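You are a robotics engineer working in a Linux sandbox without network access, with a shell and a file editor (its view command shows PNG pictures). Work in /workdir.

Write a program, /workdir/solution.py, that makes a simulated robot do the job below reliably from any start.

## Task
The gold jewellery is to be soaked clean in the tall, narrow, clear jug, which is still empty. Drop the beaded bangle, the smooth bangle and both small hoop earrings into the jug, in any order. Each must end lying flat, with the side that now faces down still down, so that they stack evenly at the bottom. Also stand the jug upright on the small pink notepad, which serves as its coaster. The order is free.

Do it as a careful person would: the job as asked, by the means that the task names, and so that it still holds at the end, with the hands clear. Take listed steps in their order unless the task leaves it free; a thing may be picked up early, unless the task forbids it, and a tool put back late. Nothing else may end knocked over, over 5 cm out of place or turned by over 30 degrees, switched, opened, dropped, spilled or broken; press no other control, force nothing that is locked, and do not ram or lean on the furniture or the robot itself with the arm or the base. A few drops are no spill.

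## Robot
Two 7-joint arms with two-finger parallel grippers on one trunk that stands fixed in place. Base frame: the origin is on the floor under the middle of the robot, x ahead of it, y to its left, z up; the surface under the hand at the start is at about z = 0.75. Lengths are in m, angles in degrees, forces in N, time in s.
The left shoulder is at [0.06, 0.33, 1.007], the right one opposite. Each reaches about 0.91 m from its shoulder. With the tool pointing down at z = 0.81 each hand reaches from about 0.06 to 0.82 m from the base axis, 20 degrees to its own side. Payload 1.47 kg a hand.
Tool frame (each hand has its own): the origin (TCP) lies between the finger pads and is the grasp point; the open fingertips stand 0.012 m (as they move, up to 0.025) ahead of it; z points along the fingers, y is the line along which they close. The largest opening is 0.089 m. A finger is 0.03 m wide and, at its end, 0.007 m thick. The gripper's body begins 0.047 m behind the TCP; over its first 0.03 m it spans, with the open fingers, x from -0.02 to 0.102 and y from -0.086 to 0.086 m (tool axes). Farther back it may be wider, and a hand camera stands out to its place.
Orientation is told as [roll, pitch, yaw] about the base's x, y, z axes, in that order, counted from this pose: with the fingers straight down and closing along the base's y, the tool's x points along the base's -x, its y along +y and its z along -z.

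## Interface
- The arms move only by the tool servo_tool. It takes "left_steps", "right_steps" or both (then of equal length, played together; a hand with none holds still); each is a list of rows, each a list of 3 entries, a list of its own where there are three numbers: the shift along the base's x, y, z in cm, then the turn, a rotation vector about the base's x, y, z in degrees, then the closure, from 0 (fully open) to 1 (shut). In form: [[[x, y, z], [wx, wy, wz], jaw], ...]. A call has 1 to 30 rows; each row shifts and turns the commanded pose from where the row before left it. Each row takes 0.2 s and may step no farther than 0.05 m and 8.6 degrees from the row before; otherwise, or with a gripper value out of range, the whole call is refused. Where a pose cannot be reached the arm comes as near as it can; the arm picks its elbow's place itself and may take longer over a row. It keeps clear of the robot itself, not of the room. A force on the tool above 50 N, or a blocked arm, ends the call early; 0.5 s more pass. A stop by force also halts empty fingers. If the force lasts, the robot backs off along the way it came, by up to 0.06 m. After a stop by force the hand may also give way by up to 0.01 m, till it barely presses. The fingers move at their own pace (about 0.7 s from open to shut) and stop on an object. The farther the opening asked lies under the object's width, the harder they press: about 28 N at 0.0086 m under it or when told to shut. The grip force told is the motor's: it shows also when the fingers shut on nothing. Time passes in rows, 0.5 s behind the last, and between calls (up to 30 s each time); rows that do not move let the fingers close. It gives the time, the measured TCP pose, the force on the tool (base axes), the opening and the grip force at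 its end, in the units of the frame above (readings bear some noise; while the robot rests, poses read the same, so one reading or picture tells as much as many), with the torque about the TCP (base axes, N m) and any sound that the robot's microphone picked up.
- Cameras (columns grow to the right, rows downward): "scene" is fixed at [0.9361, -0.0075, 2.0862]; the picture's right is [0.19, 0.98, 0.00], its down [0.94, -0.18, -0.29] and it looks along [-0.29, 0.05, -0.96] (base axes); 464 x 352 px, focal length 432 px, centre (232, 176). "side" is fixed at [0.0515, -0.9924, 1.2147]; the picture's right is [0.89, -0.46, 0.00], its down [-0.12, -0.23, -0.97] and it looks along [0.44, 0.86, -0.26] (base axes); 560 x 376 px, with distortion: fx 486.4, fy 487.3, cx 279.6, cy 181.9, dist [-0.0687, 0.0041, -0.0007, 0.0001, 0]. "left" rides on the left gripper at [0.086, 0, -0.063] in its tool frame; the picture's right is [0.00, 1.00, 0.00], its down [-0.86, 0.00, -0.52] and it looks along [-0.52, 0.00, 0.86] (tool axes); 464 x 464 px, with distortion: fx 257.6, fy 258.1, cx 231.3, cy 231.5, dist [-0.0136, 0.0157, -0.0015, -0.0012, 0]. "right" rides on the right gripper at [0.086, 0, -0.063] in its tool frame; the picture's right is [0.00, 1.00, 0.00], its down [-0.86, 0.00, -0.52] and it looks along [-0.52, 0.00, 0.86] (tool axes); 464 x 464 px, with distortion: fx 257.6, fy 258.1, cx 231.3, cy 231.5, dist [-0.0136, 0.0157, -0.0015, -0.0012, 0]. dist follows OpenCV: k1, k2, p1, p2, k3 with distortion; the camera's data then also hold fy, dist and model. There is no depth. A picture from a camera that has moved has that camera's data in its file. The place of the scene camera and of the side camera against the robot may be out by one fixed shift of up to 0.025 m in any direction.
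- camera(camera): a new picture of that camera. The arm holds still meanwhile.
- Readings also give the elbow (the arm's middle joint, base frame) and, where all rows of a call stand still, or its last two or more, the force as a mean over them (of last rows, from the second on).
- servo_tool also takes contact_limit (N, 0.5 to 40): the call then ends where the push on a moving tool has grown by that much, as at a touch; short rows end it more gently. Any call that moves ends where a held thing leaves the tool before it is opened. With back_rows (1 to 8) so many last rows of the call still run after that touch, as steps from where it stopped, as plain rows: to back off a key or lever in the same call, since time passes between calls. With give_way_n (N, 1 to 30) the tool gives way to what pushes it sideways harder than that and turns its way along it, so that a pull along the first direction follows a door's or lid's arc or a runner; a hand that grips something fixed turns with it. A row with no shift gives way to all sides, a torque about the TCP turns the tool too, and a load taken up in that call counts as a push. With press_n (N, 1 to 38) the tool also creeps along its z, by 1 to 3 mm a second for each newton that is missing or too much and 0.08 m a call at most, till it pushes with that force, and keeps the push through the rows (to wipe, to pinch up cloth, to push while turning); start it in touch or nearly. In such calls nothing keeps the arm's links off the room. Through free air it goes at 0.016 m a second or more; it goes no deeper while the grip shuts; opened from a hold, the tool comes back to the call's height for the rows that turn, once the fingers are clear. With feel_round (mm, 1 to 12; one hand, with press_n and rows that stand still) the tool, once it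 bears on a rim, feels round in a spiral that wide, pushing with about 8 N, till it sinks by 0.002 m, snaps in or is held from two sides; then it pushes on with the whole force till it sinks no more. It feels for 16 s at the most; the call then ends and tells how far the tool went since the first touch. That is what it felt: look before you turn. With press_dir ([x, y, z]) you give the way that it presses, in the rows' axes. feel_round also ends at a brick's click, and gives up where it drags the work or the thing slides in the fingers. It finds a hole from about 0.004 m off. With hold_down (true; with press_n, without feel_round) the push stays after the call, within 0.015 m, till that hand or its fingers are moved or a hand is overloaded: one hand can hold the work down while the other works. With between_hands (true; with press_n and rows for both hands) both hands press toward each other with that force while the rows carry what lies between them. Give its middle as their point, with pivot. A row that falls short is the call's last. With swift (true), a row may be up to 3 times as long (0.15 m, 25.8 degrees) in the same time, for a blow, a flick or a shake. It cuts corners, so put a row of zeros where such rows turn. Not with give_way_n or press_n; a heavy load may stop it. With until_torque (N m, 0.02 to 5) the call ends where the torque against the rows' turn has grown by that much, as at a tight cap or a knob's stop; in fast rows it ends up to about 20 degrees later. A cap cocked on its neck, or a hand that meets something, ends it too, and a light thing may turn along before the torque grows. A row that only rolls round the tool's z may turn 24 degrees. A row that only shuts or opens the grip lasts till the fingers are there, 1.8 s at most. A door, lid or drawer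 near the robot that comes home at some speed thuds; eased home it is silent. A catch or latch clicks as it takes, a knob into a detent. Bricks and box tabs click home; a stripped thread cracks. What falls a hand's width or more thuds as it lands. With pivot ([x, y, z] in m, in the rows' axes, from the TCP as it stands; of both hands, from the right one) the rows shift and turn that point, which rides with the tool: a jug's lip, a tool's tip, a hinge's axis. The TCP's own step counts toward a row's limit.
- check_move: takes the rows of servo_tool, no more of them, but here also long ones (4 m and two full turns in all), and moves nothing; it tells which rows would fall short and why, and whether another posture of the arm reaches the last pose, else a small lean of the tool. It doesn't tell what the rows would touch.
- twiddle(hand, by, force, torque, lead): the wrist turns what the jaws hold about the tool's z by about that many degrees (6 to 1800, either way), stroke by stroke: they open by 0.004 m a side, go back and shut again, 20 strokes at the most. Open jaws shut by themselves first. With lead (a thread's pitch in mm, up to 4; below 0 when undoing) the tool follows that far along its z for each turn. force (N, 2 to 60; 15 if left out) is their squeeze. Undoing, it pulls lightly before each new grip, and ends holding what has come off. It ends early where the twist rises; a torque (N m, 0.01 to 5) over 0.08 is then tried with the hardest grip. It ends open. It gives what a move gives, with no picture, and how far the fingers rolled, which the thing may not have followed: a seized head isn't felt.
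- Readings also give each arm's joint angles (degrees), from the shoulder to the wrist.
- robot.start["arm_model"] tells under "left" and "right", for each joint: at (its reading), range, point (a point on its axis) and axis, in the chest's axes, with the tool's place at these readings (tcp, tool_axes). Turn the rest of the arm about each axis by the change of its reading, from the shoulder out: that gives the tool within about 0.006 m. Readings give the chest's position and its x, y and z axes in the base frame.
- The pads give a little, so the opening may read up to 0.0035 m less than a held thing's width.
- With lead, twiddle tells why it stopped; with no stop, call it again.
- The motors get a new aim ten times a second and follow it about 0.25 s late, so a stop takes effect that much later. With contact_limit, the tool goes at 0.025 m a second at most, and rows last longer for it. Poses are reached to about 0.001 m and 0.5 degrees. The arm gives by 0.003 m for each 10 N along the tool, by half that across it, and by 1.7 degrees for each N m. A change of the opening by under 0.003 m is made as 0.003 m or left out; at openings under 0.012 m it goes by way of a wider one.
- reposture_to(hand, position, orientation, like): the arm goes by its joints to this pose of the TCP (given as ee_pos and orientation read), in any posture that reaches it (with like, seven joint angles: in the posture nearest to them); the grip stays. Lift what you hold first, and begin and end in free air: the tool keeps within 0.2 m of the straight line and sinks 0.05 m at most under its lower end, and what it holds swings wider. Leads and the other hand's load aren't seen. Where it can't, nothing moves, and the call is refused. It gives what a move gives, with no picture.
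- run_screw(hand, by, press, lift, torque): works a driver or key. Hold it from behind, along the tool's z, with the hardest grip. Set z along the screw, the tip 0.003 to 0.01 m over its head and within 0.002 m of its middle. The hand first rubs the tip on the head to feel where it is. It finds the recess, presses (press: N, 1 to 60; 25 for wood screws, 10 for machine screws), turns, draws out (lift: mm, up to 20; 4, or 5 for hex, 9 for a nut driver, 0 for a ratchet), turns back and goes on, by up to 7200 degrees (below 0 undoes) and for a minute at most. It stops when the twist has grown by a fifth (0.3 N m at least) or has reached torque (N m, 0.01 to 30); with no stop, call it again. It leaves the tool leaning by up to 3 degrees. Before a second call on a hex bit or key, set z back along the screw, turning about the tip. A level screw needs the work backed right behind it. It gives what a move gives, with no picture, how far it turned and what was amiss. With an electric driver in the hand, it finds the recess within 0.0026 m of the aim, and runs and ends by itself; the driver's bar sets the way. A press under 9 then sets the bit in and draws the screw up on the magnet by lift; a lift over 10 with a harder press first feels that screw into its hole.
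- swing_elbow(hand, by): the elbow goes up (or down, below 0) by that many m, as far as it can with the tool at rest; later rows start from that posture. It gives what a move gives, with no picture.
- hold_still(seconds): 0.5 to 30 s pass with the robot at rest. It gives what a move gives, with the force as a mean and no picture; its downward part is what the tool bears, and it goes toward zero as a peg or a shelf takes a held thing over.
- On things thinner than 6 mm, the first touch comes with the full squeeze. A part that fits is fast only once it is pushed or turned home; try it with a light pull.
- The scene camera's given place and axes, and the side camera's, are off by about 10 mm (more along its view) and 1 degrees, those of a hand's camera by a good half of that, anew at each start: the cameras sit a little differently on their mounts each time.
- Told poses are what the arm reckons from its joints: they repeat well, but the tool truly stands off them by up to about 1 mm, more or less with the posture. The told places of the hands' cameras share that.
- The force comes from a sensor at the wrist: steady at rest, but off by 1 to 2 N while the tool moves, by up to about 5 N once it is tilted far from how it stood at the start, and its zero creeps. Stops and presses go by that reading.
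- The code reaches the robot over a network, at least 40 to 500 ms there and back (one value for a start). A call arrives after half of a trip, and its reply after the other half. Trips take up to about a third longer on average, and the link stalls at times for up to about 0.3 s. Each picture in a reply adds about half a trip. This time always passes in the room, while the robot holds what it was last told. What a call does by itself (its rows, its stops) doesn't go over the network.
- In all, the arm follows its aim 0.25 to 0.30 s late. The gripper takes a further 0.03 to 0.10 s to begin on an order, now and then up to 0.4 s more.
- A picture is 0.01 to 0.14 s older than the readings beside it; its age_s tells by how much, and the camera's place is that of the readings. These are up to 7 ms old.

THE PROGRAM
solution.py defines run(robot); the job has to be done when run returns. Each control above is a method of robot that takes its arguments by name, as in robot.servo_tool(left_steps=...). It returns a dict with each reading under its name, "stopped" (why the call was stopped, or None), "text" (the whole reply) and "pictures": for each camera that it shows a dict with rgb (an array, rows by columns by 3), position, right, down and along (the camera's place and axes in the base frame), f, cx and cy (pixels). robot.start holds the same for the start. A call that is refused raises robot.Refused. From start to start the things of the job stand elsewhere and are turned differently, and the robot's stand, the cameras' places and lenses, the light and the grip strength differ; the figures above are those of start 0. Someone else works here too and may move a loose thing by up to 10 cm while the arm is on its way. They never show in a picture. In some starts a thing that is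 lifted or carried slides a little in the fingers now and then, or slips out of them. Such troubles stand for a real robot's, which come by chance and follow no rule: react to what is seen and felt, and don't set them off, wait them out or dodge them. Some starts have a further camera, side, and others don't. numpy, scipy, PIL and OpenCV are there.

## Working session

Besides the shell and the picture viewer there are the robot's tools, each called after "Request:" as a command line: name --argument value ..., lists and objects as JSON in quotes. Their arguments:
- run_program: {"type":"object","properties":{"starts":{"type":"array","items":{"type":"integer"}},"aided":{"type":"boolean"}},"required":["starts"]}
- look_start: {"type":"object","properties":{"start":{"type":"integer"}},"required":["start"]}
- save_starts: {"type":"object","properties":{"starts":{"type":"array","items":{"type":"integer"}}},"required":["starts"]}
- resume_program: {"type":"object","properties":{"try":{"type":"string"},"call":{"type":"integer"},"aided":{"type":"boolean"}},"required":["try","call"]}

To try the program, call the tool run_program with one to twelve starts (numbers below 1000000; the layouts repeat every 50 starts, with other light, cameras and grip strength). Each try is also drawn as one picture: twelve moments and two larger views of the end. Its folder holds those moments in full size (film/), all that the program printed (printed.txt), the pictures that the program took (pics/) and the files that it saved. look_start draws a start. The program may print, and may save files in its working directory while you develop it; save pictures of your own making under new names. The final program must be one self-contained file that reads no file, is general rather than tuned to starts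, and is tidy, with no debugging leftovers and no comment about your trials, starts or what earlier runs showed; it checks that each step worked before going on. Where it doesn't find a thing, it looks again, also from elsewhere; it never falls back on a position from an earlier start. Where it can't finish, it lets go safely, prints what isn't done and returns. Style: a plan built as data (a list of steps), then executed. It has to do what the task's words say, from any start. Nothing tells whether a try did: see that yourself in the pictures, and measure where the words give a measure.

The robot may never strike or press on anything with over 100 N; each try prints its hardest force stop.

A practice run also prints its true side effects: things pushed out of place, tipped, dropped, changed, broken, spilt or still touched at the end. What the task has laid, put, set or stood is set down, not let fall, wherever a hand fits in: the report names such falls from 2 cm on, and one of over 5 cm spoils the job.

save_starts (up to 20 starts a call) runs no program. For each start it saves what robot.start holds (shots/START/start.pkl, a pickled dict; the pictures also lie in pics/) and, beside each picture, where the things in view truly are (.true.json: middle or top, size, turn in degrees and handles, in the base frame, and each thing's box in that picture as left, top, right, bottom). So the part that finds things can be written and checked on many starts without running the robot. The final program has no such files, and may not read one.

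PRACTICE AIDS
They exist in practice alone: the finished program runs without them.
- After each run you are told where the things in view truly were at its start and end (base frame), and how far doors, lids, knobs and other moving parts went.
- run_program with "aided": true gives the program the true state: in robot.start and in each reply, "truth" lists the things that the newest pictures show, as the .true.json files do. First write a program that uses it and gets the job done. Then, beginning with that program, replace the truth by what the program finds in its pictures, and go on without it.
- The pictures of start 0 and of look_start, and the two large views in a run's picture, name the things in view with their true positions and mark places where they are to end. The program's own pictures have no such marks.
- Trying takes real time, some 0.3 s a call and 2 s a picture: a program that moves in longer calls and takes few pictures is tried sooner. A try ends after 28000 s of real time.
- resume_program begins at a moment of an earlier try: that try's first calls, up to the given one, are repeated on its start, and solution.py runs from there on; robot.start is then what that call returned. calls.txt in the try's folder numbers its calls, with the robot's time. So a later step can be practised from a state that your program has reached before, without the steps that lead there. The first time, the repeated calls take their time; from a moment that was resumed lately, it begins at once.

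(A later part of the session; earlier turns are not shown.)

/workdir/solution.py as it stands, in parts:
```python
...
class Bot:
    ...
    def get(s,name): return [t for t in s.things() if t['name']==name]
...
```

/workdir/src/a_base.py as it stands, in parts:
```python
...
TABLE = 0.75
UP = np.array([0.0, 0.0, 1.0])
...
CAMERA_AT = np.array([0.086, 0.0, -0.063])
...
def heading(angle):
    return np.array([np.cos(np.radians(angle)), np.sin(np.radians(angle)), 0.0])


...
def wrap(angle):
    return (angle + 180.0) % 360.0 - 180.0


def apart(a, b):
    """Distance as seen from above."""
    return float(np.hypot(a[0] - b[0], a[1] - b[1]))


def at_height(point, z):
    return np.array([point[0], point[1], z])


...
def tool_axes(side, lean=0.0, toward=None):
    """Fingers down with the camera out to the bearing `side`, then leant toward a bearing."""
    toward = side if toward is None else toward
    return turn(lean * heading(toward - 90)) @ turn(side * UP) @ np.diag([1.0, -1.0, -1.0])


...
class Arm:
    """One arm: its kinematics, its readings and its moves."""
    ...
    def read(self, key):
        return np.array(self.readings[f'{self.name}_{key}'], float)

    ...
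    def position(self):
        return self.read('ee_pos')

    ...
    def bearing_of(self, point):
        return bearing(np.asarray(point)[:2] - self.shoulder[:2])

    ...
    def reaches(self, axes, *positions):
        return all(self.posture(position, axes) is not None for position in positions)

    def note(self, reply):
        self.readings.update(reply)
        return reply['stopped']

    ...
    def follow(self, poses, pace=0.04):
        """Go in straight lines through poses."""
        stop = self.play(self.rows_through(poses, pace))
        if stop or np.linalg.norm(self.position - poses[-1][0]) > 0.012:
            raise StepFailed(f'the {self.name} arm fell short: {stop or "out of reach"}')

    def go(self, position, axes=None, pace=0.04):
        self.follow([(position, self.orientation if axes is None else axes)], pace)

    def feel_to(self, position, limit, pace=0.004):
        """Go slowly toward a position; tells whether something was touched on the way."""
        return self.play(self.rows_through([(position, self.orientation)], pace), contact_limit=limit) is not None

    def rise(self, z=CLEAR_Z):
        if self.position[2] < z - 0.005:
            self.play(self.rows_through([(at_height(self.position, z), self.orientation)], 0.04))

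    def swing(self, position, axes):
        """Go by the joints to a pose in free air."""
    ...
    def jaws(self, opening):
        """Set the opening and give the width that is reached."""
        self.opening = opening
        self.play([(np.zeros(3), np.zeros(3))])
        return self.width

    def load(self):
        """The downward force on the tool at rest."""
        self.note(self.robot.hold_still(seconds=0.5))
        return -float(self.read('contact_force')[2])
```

```bash
cd /workdir; cat > dev/t1.py <<'E'
import pickle
def view(arm,cam,side,lean):
    R=tool_axes(side,lean); arm.swing(np.array(cam)-R@CAMERA_AT,R)
    arm.note(arm.robot.camera(camera=arm.name)); keep(arm.readings)
SEEN={}
def keep(rd):
    t=rd.get('truth'); t=t['things'] if isinstance(t,dict) else t
    for n in {u['name'] for u in t}: SEEN[n]=[u for u in t if u['name']==n]
def jug(rd):
    keep(rd); j=SEEN['water jug'][0]; return np.array([*j['centre'][:2],TABLE])-.024*heading(j['yaw']),j['yaw'],j['tilt']
def pinch_move(arm,c,hb,spot,hb2):
    spin=wrap(hb2-hb); best=None
    for rel,s,sp in itertools.product([50,70,90,110,130,-50,-70,-90,-110,-130],[90,-90],[spin,spin-360*np.sign(spin)]):
        poses=[(at_height(c+(spot-c)*k+.047*heading(hb+rel+sp*k),.98),tool_axes(hb+rel+s+sp*k)) for k in np.linspace(0,1,7)]
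        rolls=np.unwrap([wrap(hb+rel+s+sp*k-arm.bearing_of(p)) for k,(p,_) in zip(np.linspace(0,1,7),poses)],period=360)
        cost=np.abs(rolls).max()+abs(sp)*.3+abs(abs(rel)-90)*.5
        if np.abs(rolls).max()<165 and (best is None or cost<best[0]) and all(arm.reaches(R,p) for p,R in [poses[0],poses[3],poses[-1]]) and arm.reaches(poses[0][1],at_height(poses[0][0],1.03)): best=(cost,poses,rel,sp)
    _,poses,rel,sp=best; p,R=poses[0]
    arm.swing(at_height(p,1.03),R); arm.jaws(.05); arm.go(at_height(p,.99)); t=arm.feel_to(at_height(p,.95),4); f0=arm.load(); w=arm.jaws(0)
    arm.go(p,pace=.01); f=arm.load()-f0; t1=jug(arm.readings)[2]
    arm.follow(poses[1:],pace=.025); q=arm.read('joint angles'); t2=jug(arm.readings)[2]
    arm.feel_to(at_height(poses[-1][0],.94),6,.003); z=arm.position[2]; arm.jaws(.04); arm.rise(1.03)
    print(f'pinch rel{rel} spin{sp:.0f} touch{t} w{w} F{arm.read("finger_force")} load{f:.1f} tilt {t1} {t2} z{z} q{q.round()}')
def handle_move(arm,c,hb,to,side2,lean,r,h):
    R=tool_axes(hb+180,lean); g=at_height(c+r*heading(hb),TABLE+h); R2=tool_axes(side2,lean); g2=at_height(to-r*heading(side2),TABLE+h)
    arm.swing(g-R[:,2]*.075,R); arm.jaws(.05); arm.go(g-R[:,2]*.04); t=arm.feel_to(g,4,.005); f0=arm.load(); w=arm.jaws(0); F=arm.read('finger_force')
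    arm.go(g+.025*UP,pace=.008); f=arm.load()-f0; t1=jug(arm.readings)[2]; T=np.linalg.norm(arm.read('ft_torque'))
    arm.go(g2+.025*UP,R2,pace=.025); t2=jug(arm.readings)[2]; arm.note(arm.robot.camera(camera=arm.name))
    arm.feel_to(g2-.01*UP,6,.003); z=arm.position[2]-g2[2]; arm.jaws(.05); arm.go(arm.position-R2[:,2]*.075); arm.note(arm.robot.camera(camera=arm.name)); c2,_,t3=jug(arm.readings); d=(c2-to)*1000
    print(f'h {lean} {r} {h} touch{int(t)} w{w} F{F} load{f:.1f} T{T:.2f} tilt {t1} {t2} {t3} dz{z*1000:.0f} err {d@heading(side2):.0f} {d@heading(side2+90):.0f}')
def run(robot):
    rd=dict(robot.start); L=Arm(robot,rd,'left'); R=Arm(robot,rd,'right'); keep(rd)
    R.rise(1.1); R.swing(np.array([.35,-.48,1.15]),tool_axes(-20)); L.rise(1.1)
    view(L,(.52,.12,1.22),-10,31); view(L,(.48,.02,1.17),-100,10); view(L,(.50,.30,1.17),80,10)
    L.swing(np.array([.47,.30,1.25]),tool_axes(0))
    view(R,(.55,-.25,1.17),-75,10); view(R,(.62,-.12,1.22),15,31)
    c,hb,_=jug(rd); pad=at_height(SEEN['spiral notepad'][0]['centre'],TABLE)
    view(R,at_height(c,1.14),R.bearing_of(c),31)
    ps=[t['centre'] for n in ['hoop earring','plain bangle','beaded bangle'] for t in SEEN.get(n,[])]
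    spots=[np.array([x,y,TABLE]) for x in np.arange(.46,.62,.02) for y in np.arange(-.2,.06,.02)]
    spots=[s for s in spots if apart(s,L.shoulder)<.66 and apart(s,R.shoulder)>.5 and apart(s,pad)>.15]
    spot=min(spots,key=lambda s:apart(s,c)*.1+sum(max(0,.2-apart(s,p)) for p in ps))
    pinch_move(R,c,hb,spot,R.bearing_of(spot)+180)
    view(R,at_height(spot,1.14),R.bearing_of(spot),31); c,hb,_=jug(rd); print('staged',spot.round(2),((c-spot)*1000).round(),round(wrap(hb-R.bearing_of(spot)-180)))
    rng=np.random.default_rng(int(abs(c[0])*1e4))
    combos=[(20,.095,.16),(30,.095,.16),(30,.098,.148),(30,.088,.15),(40,.095,.16),(40,.09,.15),(25,.092,.145),(10,.097,.15),(40,.083,.158)]
    for k in rng.permutation(len(combos))[:4]:
        to=c+.03*heading(hb+180)*(1 if apart(c,spot)<.015 else -1)
        handle_move(R,c,hb,to,hb+180,*combos[k]); c,hb,_=jug(rd)
    side=R.bearing_of(pad)
    lean=next(l for l in [20,25,30,35,40,45] if R.reaches(tool_axes(side,l),at_height(pad-.095*heading(side),.935)))
    handle_move(R,c,hb,pad,side,lean,.095,.155); print('pad',round(apart(pad,R.shoulder),3))
E
cat src/a_base.py dev/t1.py > solution.py
```

```text
(no output)
```

Request:
run_program --starts '[0,1,3,7,11,17,18,22,25,31,34,4]' --aided true

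```text
start 0: the program ran to its end; ended at 133 s after 100 calls; force stops 0; side effects: spiral pad was pushed out of place; picture: runs/027_start0/film.png
truly, at the start (base frame, m): beaded bangle middle [0.637, 0.208, 0.755], turned -100.0 degrees; jug top [0.65, -0.118, 0.758], turned 5.0 degrees; plain bangle middle [0.425, 0.279, 0.753], turned -108.0 degrees; hoop earring middle [0.507, 0.309, 0.752], turned 4.0 degrees; hoop earring middle [0.416, 0.135, 0.752], turned -126.0 degrees; water jug middle [0.674, -0.116, 0.855], turned 5.0 degrees; spiral notepad middle [0.914, -0.126, 0.754], turned 98.0 degrees; trinket dish middle [0.643, 0.365, 0.759], turned 0.0 degrees; notebook cover middle [0.49, -0.473, 0.757], turned to 0.0 degrees (shut 178.0, open 0.0)
truly, at the end (base frame, m): beaded bangle middle [0.637, 0.208, 0.755], turned -100.0 degrees; jug top [0.903, -0.126, 0.758], turned -166.0 degrees; plain bangle middle [0.425, 0.279, 0.753], turned -108.0 degrees; hoop earring middle [0.507, 0.309, 0.752], turned 4.0 degrees; hoop earring middle [0.416, 0.135, 0.752], turned -126.0 degrees; water jug middle [0.88, -0.132, 0.855], turned -166.0 degrees; spiral notepad middle [1.005, -0.123, 0.754], turned 93.0 degrees; soft leather tie belt middle [0.807, -0.412, 0.768], its own corners [[0.794, -0.428, 0.779], [0.819, -0.397, 0.776], [0.812, -0.393, 0.754], [0.787, -0.423, 0.754]], 8% lying open; scented candle middle [0.768, 0.247, 0.806], turned -40.0 degrees; spare wooden hanger middle [1.001, -0.51, 0.754], turned 90.0 degrees
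truly, parts that move: notebook cover turns from 178 (shut) to 0 (open) degrees: 0 at the start, 0 to 0 on the way, 0 at the end
pinch rel-130 spin-158 touchFalse w0.0064 F0.1 load8.5 tilt 6 5 z0.9591 q[ 42.  31. -16.  74.   8.  76.  39.]
staged [ 0.58 -0.06  0.75] [ 8. 13.  0.] 1
h 30 0.098 0.148 touch0 w0.0208 F27.6 load5.1 T0.05 tilt 10 11 0 dz25 err -25 -1
h 40 0.095 0.16 touch0 w0.0204 F28.4 load5.1 T0.08 tilt 10 10 0 dz24 err -26 1
h 20 0.095 0.16 touch0 w0.0208 F27.4 load5.4 T0.12 tilt 10 10 0 dz25 err -28 -1
h 10 0.097 0.15 touch0 w0.0208 F28.1 load4.7 T0.07 tilt 10 10 0 dz24 err -23 0
h 20 0.095 0.155 touch0 w0.0208 F27.7 load3.4 T0.04 tilt 10 11 0 dz8 err -10 2
pad 0.878

start 1: the program ran to its end; ended at 146 s after 100 calls; force stops 0; side effects: spiral pad was pushed out of place; picture: runs/027_start1/film.png
truly, at the start (base frame, m): beaded bangle middle [0.472, 0.325, 0.755], turned 0.0 degrees; jug top [0.373, 0.094, 0.758], turned -45.0 degrees; plain bangle middle [0.29, 0.368, 0.753], turned -144.0 degrees; hoop earring middle [0.397, 0.224, 0.752], turned -83.0 degrees; hoop earring middle [0.236, 0.148, 0.752], turned 139.0 degrees; water jug middle [0.39, 0.077, 0.855], turned -45.0 degrees; spiral notepad middle [0.78, 0.109, 0.754], turned 30.0 degrees; trinket dish middle [0.493, 0.415, 0.759], turned 0.0 degrees; scented candle middle [0.618, 0.297, 0.806], turned -40.0 degrees; scented candle middle [0.662, 0.392, 0.806], turned 0.0 degrees
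truly, at the end (base frame, m): beaded bangle middle [0.472, 0.325, 0.755], turned 0.0 degrees; jug top [0.759, 0.099, 0.758], turned -148.0 degrees; plain bangle middle [0.29, 0.368, 0.753], turned -144.0 degrees; hoop earring middle [0.397, 0.224, 0.752], turned -83.0 degrees; hoop earring middle [0.236, 0.148, 0.752], turned 139.0 degrees; water jug middle [0.739, 0.086, 0.855], turned -148.0 degrees; spiral notepad middle [0.88, 0.119, 0.754], turned 21.0 degrees; scented candle middle [0.618, 0.297, 0.806], turned -40.0 degrees; orchid vase middle [0.797, 0.298, 0.997], turned 0.0 degrees; scented candle middle [0.715, 0.318, 0.8], turned -75.0 degrees; round tray middle [0.675, 0.338, 0.757], turned 0.0 degrees; scented candle middle [0.662, 0.392, 0.806], turned 0.0 degrees
truly, parts that move: notebook cover turns from 178 (shut) to 0 (open) degrees: 0 at the start, 0 to 0 on the way, 0 at the end; jewellery box lid turns from 0 (shut) to 105 (open) degrees: -0 at the start, -0 to -0 on the way, -0 at the end
pinch rel-130 spin-94 touchFalse w0.0068 F0.0 load8.4 tilt 5 4 z0.9559 q[ 55.  18. -12.  92.   4.  70.  41.]
staged [0.46 0.02 0.75] [ 3. 14.  0.] 0
h 30 0.095 0.16 touch0 w0.0208 F28.0 load5.4 T0.22 tilt 11 12 0 dz29 err -19 33
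h 40 0.083 0.158 touch1 w0.0 F20.4 load1.1 T0.13 tilt 0 0 0 dz-10 err 42 31
h 40 0.09 0.15 touch0 w0.0204 F27.9 load5.4 T0.31 tilt 10 11 0 dz25 err -27 -6
h 30 0.088 0.15 touch0 w0.0204 F27.7 load6.1 T0.23 tilt 10 11 0 dz26 err -29 -6
h 20 0.095 0.155 touch0 w0.0208 F27.5 load4.7 T0.11 tilt 10 10 0 dz23 err -23 2
pad 0.843

start 3: the program ran to its end; ended at 127 s after 100 calls; force stops 0; side effects: spiral pad was pushed out of place; picture: runs/027_start3/film.png
truly, at the start (base frame, m): beaded bangle middle [0.643, 0.194, 0.755], turned -79.0 degrees; jug top [0.603, -0.183, 0.758], turned -61.0 degrees; plain bangle middle [0.455, 0.276, 0.753], turned -67.0 degrees; hoop earring middle [0.64, 0.279, 0.752], turned 3.0 degrees; hoop earring middle [0.651, 0.077, 0.752], turned -30.0 degrees; water jug middle [0.615, -0.204, 0.855], turned -61.0 degrees; spiral notepad middle [0.891, -0.147, 0.754], turned 12.0 degrees; trinket dish middle [0.693, 0.365, 0.759], turned 0.0 degrees; scented candle middle [0.818, 0.247, 0.806], turned -40.0 degrees; scented candle middle [0.862, 0.342, 0.806], turned 0.0 degrees
truly, at the end (base frame, m): beaded bangle middle [0.643, 0.194, 0.755], turned -79.0 degrees; jug top [0.869, -0.149, 0.758], turned -166.0 degrees; plain bangle middle [0.455, 0.276, 0.753], turned -67.0 degrees; hoop earring middle [0.64, 0.279, 0.752], turned 3.0 degrees; hoop earring middle [0.651, 0.077, 0.752], turned -30.0 degrees; water jug middle [0.846, -0.155, 0.855], turned -166.0 degrees; spiral notepad middle [0.989, -0.169, 0.754], turned 1.0 degrees; soft leather tie belt middle [0.857, -0.412, 0.768], its own corners [[0.844, -0.428, 0.779], [0.869, -0.397, 0.776], [0.862, -0.393, 0.754], [0.837, -0.423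, 0.754]], 8% lying open
truly, parts that move: notebook cover turns from 178 (shut) to 0 (open) degrees: 0 at the start, 0 to 0 on the way, 0 at the end
pinch rel-130 spin-95 touchFalse w0.0065 F0.0 load8.4 tilt 5 4 z0.9559 q[30. 16. -3. 94.  1. 70. 43.]
staged [ 0.54 -0.12  0.75] [ 7. 12.  0.] 0
h 30 0.095 0.16 touch0 w0.0205 F28.2 load4.9 T0.08 tilt 10 12 0 dz28 err -34 4
h 25 0.092 0.145 touch0 w0.0 F23.2 load0.3 T0.03 tilt 0 0 0 dz-10 err 0 53
h 20 0.095 0.16 touch0 w0.0209 F27.5 load4.8 T0.04 tilt 10 11 0 dz25 err -28 0
h 30 0.098 0.148 touch0 w0.0209 F27.5 load5.8 T0.11 tilt 2 4 0 dz26 err -15 1
h 20 0.095 0.155 touch0 w0.0209 F28.2 load4.1 T0.04 tilt 10 10 0 dz24 err -22 3
pad 0.851

start 7: the program ran to its end; ended at 131 s after 100 calls; force stops 0; side effects: spiral pad was pushed out of place; picture: runs/027_start7/film.png
truly, at the start (base frame, m): beaded bangle middle [0.425, 0.234, 0.755], turned -132.0 degrees; jug top [0.262, -0.006, 0.758], turned 80.0 degrees; plain bangle middle [0.266, 0.338, 0.753], turned 27.0 degrees; hoop earring middle [0.466, 0.121, 0.752], turned -74.0 degrees; hoop earring middle [0.393, 0.133, 0.752], turned -167.0 degrees; water jug middle [0.266, 0.018, 0.855], turned 80.0 degrees; spiral notepad middle [0.78, -0.041, 0.754], turned -154.0 degrees; trinket dish middle [0.493, 0.415, 0.759], turned 0.0 degrees; scented candle middle [0.618, 0.297, 0.806], turned -40.0 degrees; scented candle middle [0.662, 0.392, 0.806], turned 0.0 degrees; round tray middle [0.675, 0.338, 0.757], turned 0.0 degrees; scented candle middle [0.715, 0.318, 0.8], turned -75.0 degrees; orchid vase middle [0.797, 0.298, 0.997], turned 0.0 degrees
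truly, at the end (base frame, m): beaded bangle middle [0.425, 0.234, 0.755], turned -132.0 degrees; jug top [0.755, -0.05, 0.758], turned -159.0 degrees; plain bangle middle [0.266, 0.338, 0.753], turned 27.0 degrees; hoop earring middle [0.466, 0.121, 0.752], turned -74.0 degrees; hoop earring middle [0.393, 0.133, 0.752], turned -167.0 degrees; water jug middle [0.733, -0.059, 0.855], turned -159.0 degrees; spiral notepad middle [0.872, -0.011, 0.754], turned -157.0 degrees; soft leather tie belt middle [0.657, -0.362, 0.768], its own corners [[0.644, -0.378, 0.779], [0.669, -0.347, 0.776], [0.662, -0.343, 0.754], [0.637, -0.373, 0.754]], 8% lying open; scented candle middle [0.618, 0.297, 0.806], turned -40.0 degrees; orchid vase middle [0.797, 0.298, 0.997], turned 0.0 degrees
truly, parts that move: notebook cover turns from 178 (shut) to 0 (open) degrees: 0 at the start, 0 to 0 on the way, 0 at the end; jewellery box lid turns from 0 (shut) to 105 (open) degrees: -0 at the start, -0 to -0 on the way, -0 at the end
pinch rel-50 spin130 touchFalse w0.0065 F0.0 load8.1 tilt 4 4 z0.956 q[ 41.   1.  -7. 114.  -0.  66. -35.]
staged [ 0.5  -0.08  0.75] [-11.   5.   0.] -4
h 20 0.095 0.16 touch0 w0.0208 F27.8 load4.5 T0.04 tilt 10 11 0 dz22 err -22 1
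h 10 0.097 0.15 touch0 w0.0208 F28.1 load3.7 T0.01 tilt 11 11 0 dz17 err -11 -11
h 30 0.088 0.15 touch0 w0.0 F22.5 load0.0 T0.05 tilt 0 0 0 dz-10 err 52 -48
h 40 0.083 0.158 touch0 w0.0208 F27.0 load7.0 T0.32 tilt 10 12 0 dz27 err -39 -7
h 20 0.095 0.155 touch0 w0.0208 F28.2 load4.7 T0.07 tilt 10 11 0 dz24 err -26 0
pad 0.776

start 11: the program crashed; ended at 120 s after 94 calls; force stops 0; side effects: jug is still touched; picture: runs/027_start11/film.png
truly, at the start (base frame, m): beaded bangle middle [0.558, 0.197, 0.755], turned 83.0 degrees; jug top [0.611, -0.17, 0.758], turned 177.0 degrees; plain bangle middle [0.564, 0.08, 0.753], turned 117.0 degrees; hoop earring middle [0.653, 0.204, 0.752], turned 139.0 degrees; hoop earring middle [0.389, -0.027, 0.752], turned -125.0 degrees; water jug middle [0.587, -0.169, 0.855], turned 177.0 degrees; spiral notepad middle [0.869, 0.088, 0.754], turned -20.0 degrees; trinket dish middle [0.643, 0.365, 0.759], turned 0.0 degrees; scented candle middle [0.768, 0.247, 0.806], turned -40.0 degrees; scented candle middle [0.812, 0.342, 0.806], turned 0.0 degrees; round tray middle [0.825, 0.288, 0.757], turned 0.0 degrees; scented candle middle [0.865, 0.268, 0.8], turned -75.0 degrees
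truly, at the end (base frame, m): beaded bangle middle [0.558, 0.197, 0.755], turned 83.0 degrees; jug top [0.81, 0.037, 0.78], turned -158.0 degrees; plain bangle middle [0.564, 0.08, 0.753], turned 117.0 degrees; hoop earring middle [0.653, 0.204, 0.752], turned 139.0 degrees; hoop earring middle [0.389, -0.027, 0.752], turned -125.0 degrees; water jug middle [0.826, 0.053, 0.877], turned -158.0 degrees; spiral notepad middle [0.89, 0.103, 0.754], turned -26.0 degrees; scented candle middle [0.77, 0.249, 0.806], turned -39.0 degrees; scented candle middle [0.866, 0.272, 0.8], turned -74.0 degrees; orchid vase middle [0.947, 0.248, 0.997], turned 0.0 degrees; round tray middle [0.826, 0.291, 0.757], turned 1.0 degrees; scented candle middle [0.812, 0.345, 0.806], turned 1.0 degrees; trinket dish middle [0.643, 0.365, 0.759], turned 0.0 degrees
truly, parts that move: notebook cover turns from 178 (shut) to 0 (open) degrees: 0 at the start, 0 to 0 on the way, 0 at the end
pinch rel90 spin27 touchFalse w0.0065 F0.1 load8.2 tilt 4 4 z0.9559 q[ 14.  10.   5. 102.  -1.  67.  -4.]
staged [ 0.54 -0.12  0.75] [ 7. -9.  0.] -1
h 40 0.095 0.16 touch0 w0.0205 F25.4 load5.7 T0.21 tilt 10 10 0 dz24 err -27 -2
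h 40 0.083 0.158 touch0 w0.0209 F24.5 load6.9 T0.31 tilt 10 12 0 dz25 err -38 -13
h 20 0.095 0.16 touch0 w0.0 F19.6 load0.1 T0.04 tilt 0 0 0 dz-10 err 10 -63
h 30 0.098 0.148 touch0 w0.0209 F25.0 load5.6 T0.18 tilt 10 10 0 dz25 err -27 -1
Traceback (most recent call last):
  File "solution.py", line 273, in run
    handle_move(R,c,hb,pad,side,lean,.095,.155); print('pad',round(apart(pad,R.shoulder),3))
    ~~~~~~~~~~~^^^^^^^^^^^^^^^^^^^^^^^^^^^^^^^^
  File "solution.py", line 249, in handle_move
    arm.go(g2+.025*UP,R2,pace=.025); t2=jug(arm.readings)[2]; arm.note(arm.robot.camera(camera=arm.name))
    ~~~~~~^^^^^^^^^^^^^^^^^^^^^^^^^
  File "solution.py", line 187, in go
    self.follow([(position, self.orientation if axes is None else axes)], pace)
    ~~~~~~~~~~~^^^^^^^^^^^^^^^^^^^^^^^^^^^^^^^^^^^^^^^^^^^^^^^^^^^^^^^^^^^^^^^^
  File "solution.py", line 184, in follow
    raise StepFailed(f'the {self.name} arm fell short: {stop or "out of reach"}')
<run_path>.StepFailed: the right arm fell short: out of reach

start 17: the program ran to its end; ended at 132 s after 100 calls; force stops 1, the hardest at 50 N; side effects: none; picture: runs/027_start17/film.png
truly, at the start (base frame, m): beaded bangle middle [0.622, 0.325, 0.755], turned 0.0 degrees; jug top [0.445, 0.077, 0.758], turned -137.0 degrees; plain bangle middle [0.536, 0.218, 0.753], turned 174.0 degrees; hoop earring middle [0.627, 0.245, 0.752], turned -64.0 degrees; hoop earring middle [0.534, 0.325, 0.752], turned 110.0 degrees; water jug middle [0.427, 0.061, 0.855], turned -137.0 degrees; spiral notepad middle [0.831, 0.12, 0.754], turned 176.0 degrees; trinket dish middle [0.643, 0.415, 0.759], turned 0.0 degrees; notebook cover middle [0.49, -0.423, 0.757], turned to 0.0 degrees (shut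 178.0, open 0.0); scented candle middle [0.768, 0.297, 0.806], turned -40.0 degrees
truly, at the end (base frame, m): beaded bangle middle [0.622, 0.325, 0.755], turned 0.0 degrees; jug top [0.761, -0.008, 0.758], turned 139.0 degrees; plain bangle middle [0.536, 0.218, 0.753], turned 174.0 degrees; hoop earring middle [0.627, 0.245, 0.752], turned -64.0 degrees; hoop earring middle [0.534, 0.325, 0.752], turned 110.0 degrees; water jug middle [0.743, 0.007, 0.855], turned 139.0 degrees; spiral notepad middle [0.831, 0.12, 0.754], turned 176.0 degrees; scented candle middle [0.768, 0.297, 0.806], turned -40.0 degrees; scented candle middle [0.865, 0.318, 0.8], turned -75.0 degrees; round tray middle [0.825, 0.338, 0.757], turned 0.0 degrees; orchid vase middle [0.947, 0.298, 0.997], turned 0.0 degrees; scented candle middle [0.812, 0.392, 0.806], turned 0.0 degrees; trinket dish middle [0.643, 0.415, 0.759], turned 0.0 degrees
truly, parts that move: notebook cover turns from 178 (shut) to 0 (open) degrees: 0 at the start, 0 to 0 on the way, 0 at the end
pinch rel90 spin-2 touchFalse w0.0063 F0.2 load8.2 tilt 4 4 z0.9539 q[ 38.  12.  -2. 100.   0.  68.  -5.]
staged [0.46 0.02 0.75] [10. -7.  0.] 1
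h 40 0.09 0.15 touch0 w0.0204 F20.8 load5.8 T0.23 tilt 10 12 0 dz27 err -29 4
h 30 0.088 0.15 touch0 w0.0204 F21.0 load4.0 T0.17 tilt 10 12 0 dz29 err -18 -0
h 10 0.097 0.15 touch0 w0.0207 F21.2 load5.0 T0.07 tilt 10 10 0 dz25 err -26 1
h 40 0.083 0.158 touch0 w0.0204 F21.3 load7.2 T0.32 tilt 10 11 0 dz25 err -31 -7
h 25 0.095 0.155 touch0 w0.0 F15.6 load0.1 T0.16 tilt 0 0 0 dz28 err -125 -76
pad 0.893

start 18: the program ran to its end; ended at 137 s after 100 calls; force stops 0; side effects: spiral pad was pushed out of place; picture: runs/027_start18/film.png
truly, at the start (base frame, m): beaded bangle middle [0.672, 0.275, 0.755], turned 0.0 degrees; jug top [0.696, -0.168, 0.758], turned -93.0 degrees; plain bangle middle [0.453, 0.191, 0.753], turned -128.0 degrees; hoop earring middle [0.727, 0.25, 0.752], turned 0.0 degrees; hoop earring middle [0.572, 0.154, 0.752], turned 158.0 degrees; water jug middle [0.695, -0.192, 0.855], turned -93.0 degrees; spiral notepad middle [0.839, -0.008, 0.754], turned -166.0 degrees; trinket dish middle [0.693, 0.365, 0.759], turned 0.0 degrees; scented candle middle [0.818, 0.247, 0.806], turned -40.0 degrees; scented candle middle [0.862, 0.342, 0.806], turned 0.0 degrees
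truly, at the end (base frame, m): beaded bangle middle [0.672, 0.275, 0.755], turned 0.0 degrees; jug top [0.82, -0.018, 0.758], turned -159.0 degrees; plain bangle middle [0.453, 0.191, 0.753], turned -128.0 degrees; hoop earring middle [0.727, 0.25, 0.752], turned 0.0 degrees; hoop earring middle [0.572, 0.154, 0.752], turned 158.0 degrees; water jug middle [0.797, -0.027, 0.855], turned -159.0 degrees; spiral notepad middle [0.931, 0.026, 0.754], turned -163.0 degrees; scented candle middle [0.818, 0.247, 0.806], turned -40.0 degrees; scented candle middle [0.915, 0.268, 0.8], turned -75.0 degrees; soft leather tie belt middle [0.857, -0.412, 0.768], its own corners [[0.844, -0.428, 0.779], [0.869, -0.397, 0.776], [0.862, -0.393, 0.754], [0.837, -0.423, 0.754]], 8% lying open; round tray middle [0.875, 0.288, 0.757], turned 0.0 degrees
truly, parts that move: notebook cover turns from 178 (shut) to 0 (open) degrees: 0 at the start, 0 to 0 on the way, 0 at the end
pinch rel-110 spin-62 touchFalse w0.006 F0.0 load8.6 tilt 4 4 z0.9539 q[32. 19. -3. 91.  1. 70. 24.]
staged [ 0.56 -0.1   0.75] [ 3. 12.  0.] -1
h 30 0.088 0.15 touch0 w0.0204 F27.9 load5.3 T0.07 tilt 10 12 0 dz20 err -21 -6
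h 40 0.09 0.15 touch0 w0.0204 F27.8 load2.0 T0.19 tilt 10 10 0 dz24 err -26 5
h 40 0.083 0.158 touch0 w0.0208 F27.5 load7.7 T0.34 tilt 11 11 0 dz25 err -35 -9
h 25 0.092 0.145 touch0 w0.0204 F27.9 load4.7 T0.09 tilt 10 10 0 dz25 err -23 -2
h 20 0.095 0.155 touch0 w0.0208 F27.7 load4.0 T0.05 tilt 11 11 0 dz19 err -22 -2
pad 0.843

start 22: the program ran to its end; ended at 145 s after 98 calls; force stops 0; side effects: spiral pad was pushed out of place; picture: runs/027_start22/film.png
truly, at the start (base frame, m): beaded bangle middle [0.618, 0.243, 0.755], turned -127.0 degrees; jug top [0.605, 0.052, 0.758], turned -140.0 degrees; plain bangle middle [0.401, 0.278, 0.753], turned -167.0 degrees; hoop earring middle [0.759, 0.022, 0.752], turned -120.0 degrees; hoop earring middle [0.507, 0.304, 0.752], turned 177.0 degrees; water jug middle [0.587, 0.037, 0.855], turned -140.0 degrees; spiral notepad middle [0.834, -0.202, 0.754], turned -179.0 degrees; trinket dish middle [0.643, 0.365, 0.759], turned 0.0 degrees
truly, at the end (base frame, m): beaded bangle middle [0.618, 0.243, 0.755], turned -127.0 degrees; jug top [0.811, -0.202, 0.758], turned -169.0 degrees; plain bangle middle [0.401, 0.278, 0.753], turned -167.0 degrees; hoop earring middle [0.759, 0.022, 0.752], turned -120.0 degrees; hoop earring middle [0.507, 0.304, 0.752], turned 177.0 degrees; water jug middle [0.787, -0.207, 0.855], turned -169.0 degrees; spiral notepad middle [0.925, -0.245, 0.754], turned 169.0 degrees; soft leather tie belt middle [0.807, -0.412, 0.768], its own corners [[0.794, -0.428, 0.779], [0.819, -0.397, 0.776], [0.812, -0.393, 0.754], [0.787, -0.423, 0.754]], 8% lying open; notebook cover middle [0.49, -0.473, 0.757], turned to 0.0 degrees (shut 178.0, open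 0.0); spare wooden hanger middle [1.001, -0.51, 0.754], turned 90.0 degrees
truly, parts that move: notebook cover turns from 178 (shut) to 0 (open) degrees: 0 at the start, 0 to 0 on the way, 0 at the end
pinch rel70 spin-4 touchFalse w0.0061 F0.1 load8.7 tilt 4 4 z0.9561 q[33. 27. -1. 78.  0. 74. 16.]
staged [0.56 0.04 0.75] [  5. -13.   0.] 1
h 20 0.095 0.16 touch0 w0.0207 F26.2 load4.8 T0.08 tilt 10 12 0 dz21 err -22 1
h 30 0.088 0.15 touch0 w0.0204 F25.8 load5.2 T0.02 tilt 11 13 0 dz12 err -14 -2
h 40 0.09 0.15 touch0 w0.0204 F26.0 load5.1 T0.08 tilt 10 10 0 dz26 err -29 6
h 40 0.083 0.158 touch0 w0.0204 F25.8 load6.7 T0.21 tilt 10 12 0 dz28 err -36 -9
h 20 0.095 0.155 touch0 w0.0207 F25.9 load3.3 T0.10 tilt 10 10 0 dz23 err -23 3
pad 0.784

start 25: the program ran to its end; ended at 131 s after 100 calls; force stops 0; side effects: spiral pad was pushed out of place; picture: runs/027_start25/film.png
truly, at the start (base frame, m): beaded bangle middle [0.605, 0.149, 0.755], turned -53.0 degrees; plain bangle middle [0.422, 0.279, 0.753], turned 67.0 degrees; hoop earring middle [0.52, 0.334, 0.752], turned -167.0 degrees; hoop earring middle [0.451, -0.007, 0.752], turned 172.0 degrees; water jug middle [0.582, -0.031, 0.855], turned 108.0 degrees; spiral notepad middle [0.885, -0.011, 0.754], turned 56.0 degrees; trinket dish middle [0.643, 0.365, 0.759], turned 0.0 degrees
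truly, at the end (base frame, m): beaded bangle middle [0.605, 0.149, 0.755], turned -53.0 degrees; jug top [0.858, -0.014, 0.758], turned -162.0 degrees; plain bangle middle [0.422, 0.279, 0.753], turned 67.0 degrees; hoop earring middle [0.52, 0.334, 0.752], turned -167.0 degrees; hoop earring middle [0.451, -0.007, 0.752], turned 172.0 degrees; water jug middle [0.835, -0.022, 0.855], turned -162.0 degrees; spiral notepad middle [0.987, 0.026, 0.754], turned 61.0 degrees; scented candle middle [0.768, 0.247, 0.806], turned -40.0 degrees; scented candle middle [0.865, 0.268, 0.8], turned -75.0 degrees; orchid vase middle [0.947, 0.248, 0.997], turned 0.0 degrees; round tray middle [0.825, 0.288, 0.757], turned 0.0 degrees; soft leather tie belt middle [0.807, -0.412, 0.768], its own corners [[0.794, -0.428, 0.779], [0.819, -0.397, 0.776], [0.812, -0.393, 0.754], [0.787, -0.423, 0.754]], 8% lying open; scented candle middle [0.812, 0.342, 0.806], turned 0.0 degrees
truly, parts that move: notebook cover turns from 178 (shut) to 0 (open) degrees: 0 at the start, 0 to 0 on the way, 0 at the end
pinch rel130 spin100 touchFalse w0.0061 F0.0 load8.2 tilt 7 7 z0.961 q[ 17.  38.  13.  63.  -8.  80. -39.]
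staged [ 0.6  -0.04  0.75] [24. -8.  0.] 2
h 30 0.088 0.15 touch0 w0.0203 F20.8 load5.4 T0.10 tilt 10 4 0 dz26 err -21 -4
h 20 0.095 0.16 touch0 w0.0208 F20.4 load4.8 T0.15 tilt 10 11 0 dz25 err -29 -1
h 30 0.098 0.148 touch0 w0.0208 F21.5 load3.5 T0.05 tilt 11 11 0 dz25 err -24 2
h 40 0.095 0.16 touch0 w0.0203 F20.9 load3.7 T0.13 tilt 10 10 0 dz24 err -27 -1
h 25 0.095 0.155 touch0 w0.0208 F21.0 load3.9 T0.04 tilt 10 11 0 dz25 err -27 6
pad 0.885

start 31: the program crashed; ended at 73 s after 47 calls; force stops 0; side effects: jug is still touched; picture: runs/027_start31/film.png
truly, at the start (base frame, m): beaded bangle middle [0.594, 0.303, 0.755], turned -158.0 degrees; plain bangle middle [0.471, 0.366, 0.753], turned -37.0 degrees; hoop earring middle [0.858, 0.138, 0.752], turned 122.0 degrees; hoop earring middle [0.493, 0.271, 0.752], turned 153.0 degrees; water jug middle [0.437, 0.086, 0.855], turned 95.0 degrees; spiral notepad middle [0.625, -0.054, 0.754], turned -138.0 degrees; trinket dish middle [0.643, 0.415, 0.759], turned 0.0 degrees
truly, at the end (base frame, m): beaded bangle middle [0.594, 0.303, 0.755], turned -158.0 degrees; jug top [0.476, -0.039, 0.758], turned -129.0 degrees; plain bangle middle [0.471, 0.366, 0.753], turned -37.0 degrees; hoop earring middle [0.858, 0.138, 0.752], turned 122.0 degrees; hoop earring middle [0.493, 0.271, 0.752], turned 153.0 degrees; water jug middle [0.461, -0.057, 0.855], turned -129.0 degrees; spiral notepad middle [0.625, -0.054, 0.754], turned -138.0 degrees; notebook cover middle [0.49, -0.423, 0.757], turned to 0.0 degrees (shut 178.0, open 0.0)
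truly, parts that move: notebook cover turns from 178 (shut) to 0 (open) degrees: 0 at the start, 0 to 0 on the way, 0 at the end
pinch rel-50 spin128 touchFalse w0.0059 F0.0 load8.1 tilt 4 4 z0.955 q[ 30.   8.  17. 105.  -3.  67. -34.]
staged [0.46 0.04 0.75] [-12.   2.   0.] -1
h 40 0.083 0.158 touch0 w0.0203 F28.3 load6.2 T0.30 tilt 9 10 0 dz25 err -49 -35
Traceback (most recent call last):
  File "solution.py", line 270, in run
    handle_move(R,c,hb,to,hb+180,*combos[k]); c,hb,_=jug(rd)
    ~~~~~~~~~~~^^^^^^^^^^^^^^^^^^^^^^^^^^^^^
  File "solution.py", line 247, in handle_move
    arm.swing(g-R[:,2]*.075,R); arm.jaws(.05); arm.go(g-R[:,2]*.04); t=arm.feel_to(g,4,.005); f0=arm.load(); w=arm.jaws(0); F=arm.read('finger_force')
                                               ~~~~~~^^^^^^^^^^^^^^
  File "solution.py", line 187, in go
    self.follow([(position, self.orientation if axes is None else axes)], pace)
    ~~~~~~~~~~~^^^^^^^^^^^^^^^^^^^^^^^^^^^^^^^^^^^^^^^^^^^^^^^^^^^^^^^^^^^^^^^^
  File "solution.py", line 184, in follow
    raise StepFailed(f'the {self.name} arm fell short: {stop or "out of reach"}')
<run_path>.StepFailed: the right arm fell short: out of reach

start 34: the program ran to its end; ended at 129 s after 100 calls; force stops 1, the hardest at 50 N; side effects: spiral pad was pushed out of place; picture: runs/027_start34/film.png
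truly, at the start (base frame, m): beaded bangle middle [0.413, 0.246, 0.755], turned -19.0 degrees; jug top [0.388, -0.148, 0.758], turned -7.0 degrees; plain bangle middle [0.254, 0.365, 0.753], turned -146.0 degrees; hoop earring middle [0.609, 0.155, 0.752], turned -165.0 degrees; hoop earring middle [0.377, 0.382, 0.752], turned -137.0 degrees; water jug middle [0.412, -0.151, 0.855], turned -7.0 degrees; spiral notepad middle [0.763, 0.144, 0.754], turned 178.0 degrees; scented candle middle [0.618, 0.297, 0.806], turned -40.0 degrees; trinket dish middle [0.493, 0.415, 0.759], turned 0.0 degrees; scented candle middle [0.662, 0.392, 0.806], turned 0.0 degrees; round tray middle [0.675, 0.338, 0.757], turned 0.0 degrees; scented candle middle [0.715, 0.318, 0.8], turned -75.0 degrees; orchid vase middle [0.797, 0.298, 0.997], turned 0.0 degrees
truly, at the end (base frame, m): beaded bangle middle [0.413, 0.246, 0.755], turned -19.0 degrees; jug top [0.746, 0.129, 0.758], turned -147.0 degrees; plain bangle middle [0.254, 0.365, 0.753], turned -146.0 degrees; hoop earring middle [0.609, 0.155, 0.752], turned -165.0 degrees; hoop earring middle [0.377, 0.382, 0.752], turned -137.0 degrees; water jug middle [0.726, 0.116, 0.855], turned -147.0 degrees; spiral notepad middle [0.822, 0.203, 0.754], turned 150.0 degrees; scented candle middle [0.618, 0.297, 0.806], turned -40.0 degrees; orchid vase middle [0.797, 0.298, 0.997], turned 0.0 degrees; scented candle middle [0.715, 0.318, 0.8], turned -75.0 degrees; round tray middle [0.675, 0.338, 0.757], turned 0.0 degrees; scented candle middle [0.662, 0.392, 0.806], turned 0.0 degrees; trinket dish middle [0.493, 0.415, 0.759], turned 0.0 degrees
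truly, parts that move: notebook cover turns from 178 (shut) to 0 (open) degrees: 0 at the start, 0 to 0 on the way, 0 at the end
pinch rel50 spin-143 touchFalse w0.0064 F0.0 load8.5 tilt 4 4 z0.9548 q[ 25.   1.   0. 113.   0.  66.  35.]
staged [ 0.5  -0.08  0.75] [ -3. -12.   0.] 2
h 10 0.097 0.15 touch0 w0.0208 F28.1 load3.2 T0.03 tilt 10 10 0 dz16 err -15 -0
h 25 0.092 0.145 touch0 w0.0 F21.3 load-0.3 T0.06 tilt 0 0 0 dz-10 err -21 -84
h 40 0.083 0.158 touch0 w0.0208 F27.1 load6.8 T0.38 tilt 9 12 0 dz27 err -40 -6
h 40 0.09 0.15 touch0 w0.0205 F27.6 load5.7 T0.19 tilt 10 10 0 dz25 err -18 0
h 20 0.095 0.155 touch0 w0.0208 F27.7 load4.0 T0.07 tilt 10 11 0 dz19 err -22 -3
pad 0.848

start 4: the program crashed; ended at 27 s after 15 calls; force stops 0; side effects: none; picture: runs/027_start4/film.png
truly, at the start (base frame, m): beaded bangle middle [0.602, 0.222, 0.755], turned -176.0 degrees; plain bangle middle [0.479, 0.2, 0.753], turned 45.0 degrees; hoop earring middle [0.677, 0.25, 0.752], turned 0.0 degrees; hoop earring middle [0.374, 0.231, 0.752], turned -43.0 degrees; water jug middle [0.635, 0.045, 0.855], turned -175.0 degrees; spiral notepad middle [0.897, -0.124, 0.754], turned -101.0 degrees; trinket dish middle [0.643, 0.365, 0.759], turned 0.0 degrees; scented candle middle [0.768, 0.247, 0.806], turned -40.0 degrees; scented candle middle [0.812, 0.342, 0.806], turned 0.0 degrees; round tray middle [0.825, 0.288, 0.757], turned 0.0 degrees
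truly, at the end (base frame, m): beaded bangle middle [0.602, 0.222, 0.755], turned -176.0 degrees; jug top [0.659, 0.047, 0.758], turned -175.0 degrees; plain bangle middle [0.479, 0.2, 0.753], turned 45.0 degrees; hoop earring middle [0.677, 0.25, 0.752], turned 0.0 degrees; hoop earring middle [0.374, 0.231, 0.752], turned -43.0 degrees; water jug middle [0.635, 0.045, 0.855], turned -175.0 degrees; spiral notepad middle [0.897, -0.124, 0.754], turned -101.0 degrees; scented candle middle [0.768, 0.247, 0.806], turned -40.0 degrees; scented candle middle [0.865, 0.268, 0.8], turned -75.0 degrees; round tray middle [0.825, 0.288, 0.757], turned 0.0 degrees; scented candle middle [0.812, 0.342, 0.806], turned 0.0 degrees; trinket dish middle [0.643, 0.365, 0.759], turned 0.0 degrees
truly, parts that move: notebook cover turns from 178 (shut) to 0 (open) degrees: 0 at the start, 0 to 0 on the way, 0 at the end
Traceback (most recent call last):
  File "solution.py", line 264, in run
    pinch_move(R,c,hb,spot,R.bearing_of(spot)+180)
    ~~~~~~~~~~^^^^^^^^^^^^^^^^^^^^^^^^^^^^^^^^^^^^
  File "solution.py", line 239, in pinch_move
    _,poses,rel,sp=best; p,R=poses[0]
    ^^^^^^^^^^^^^^
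TypeError: cannot unpack non-iterable NoneType object
```

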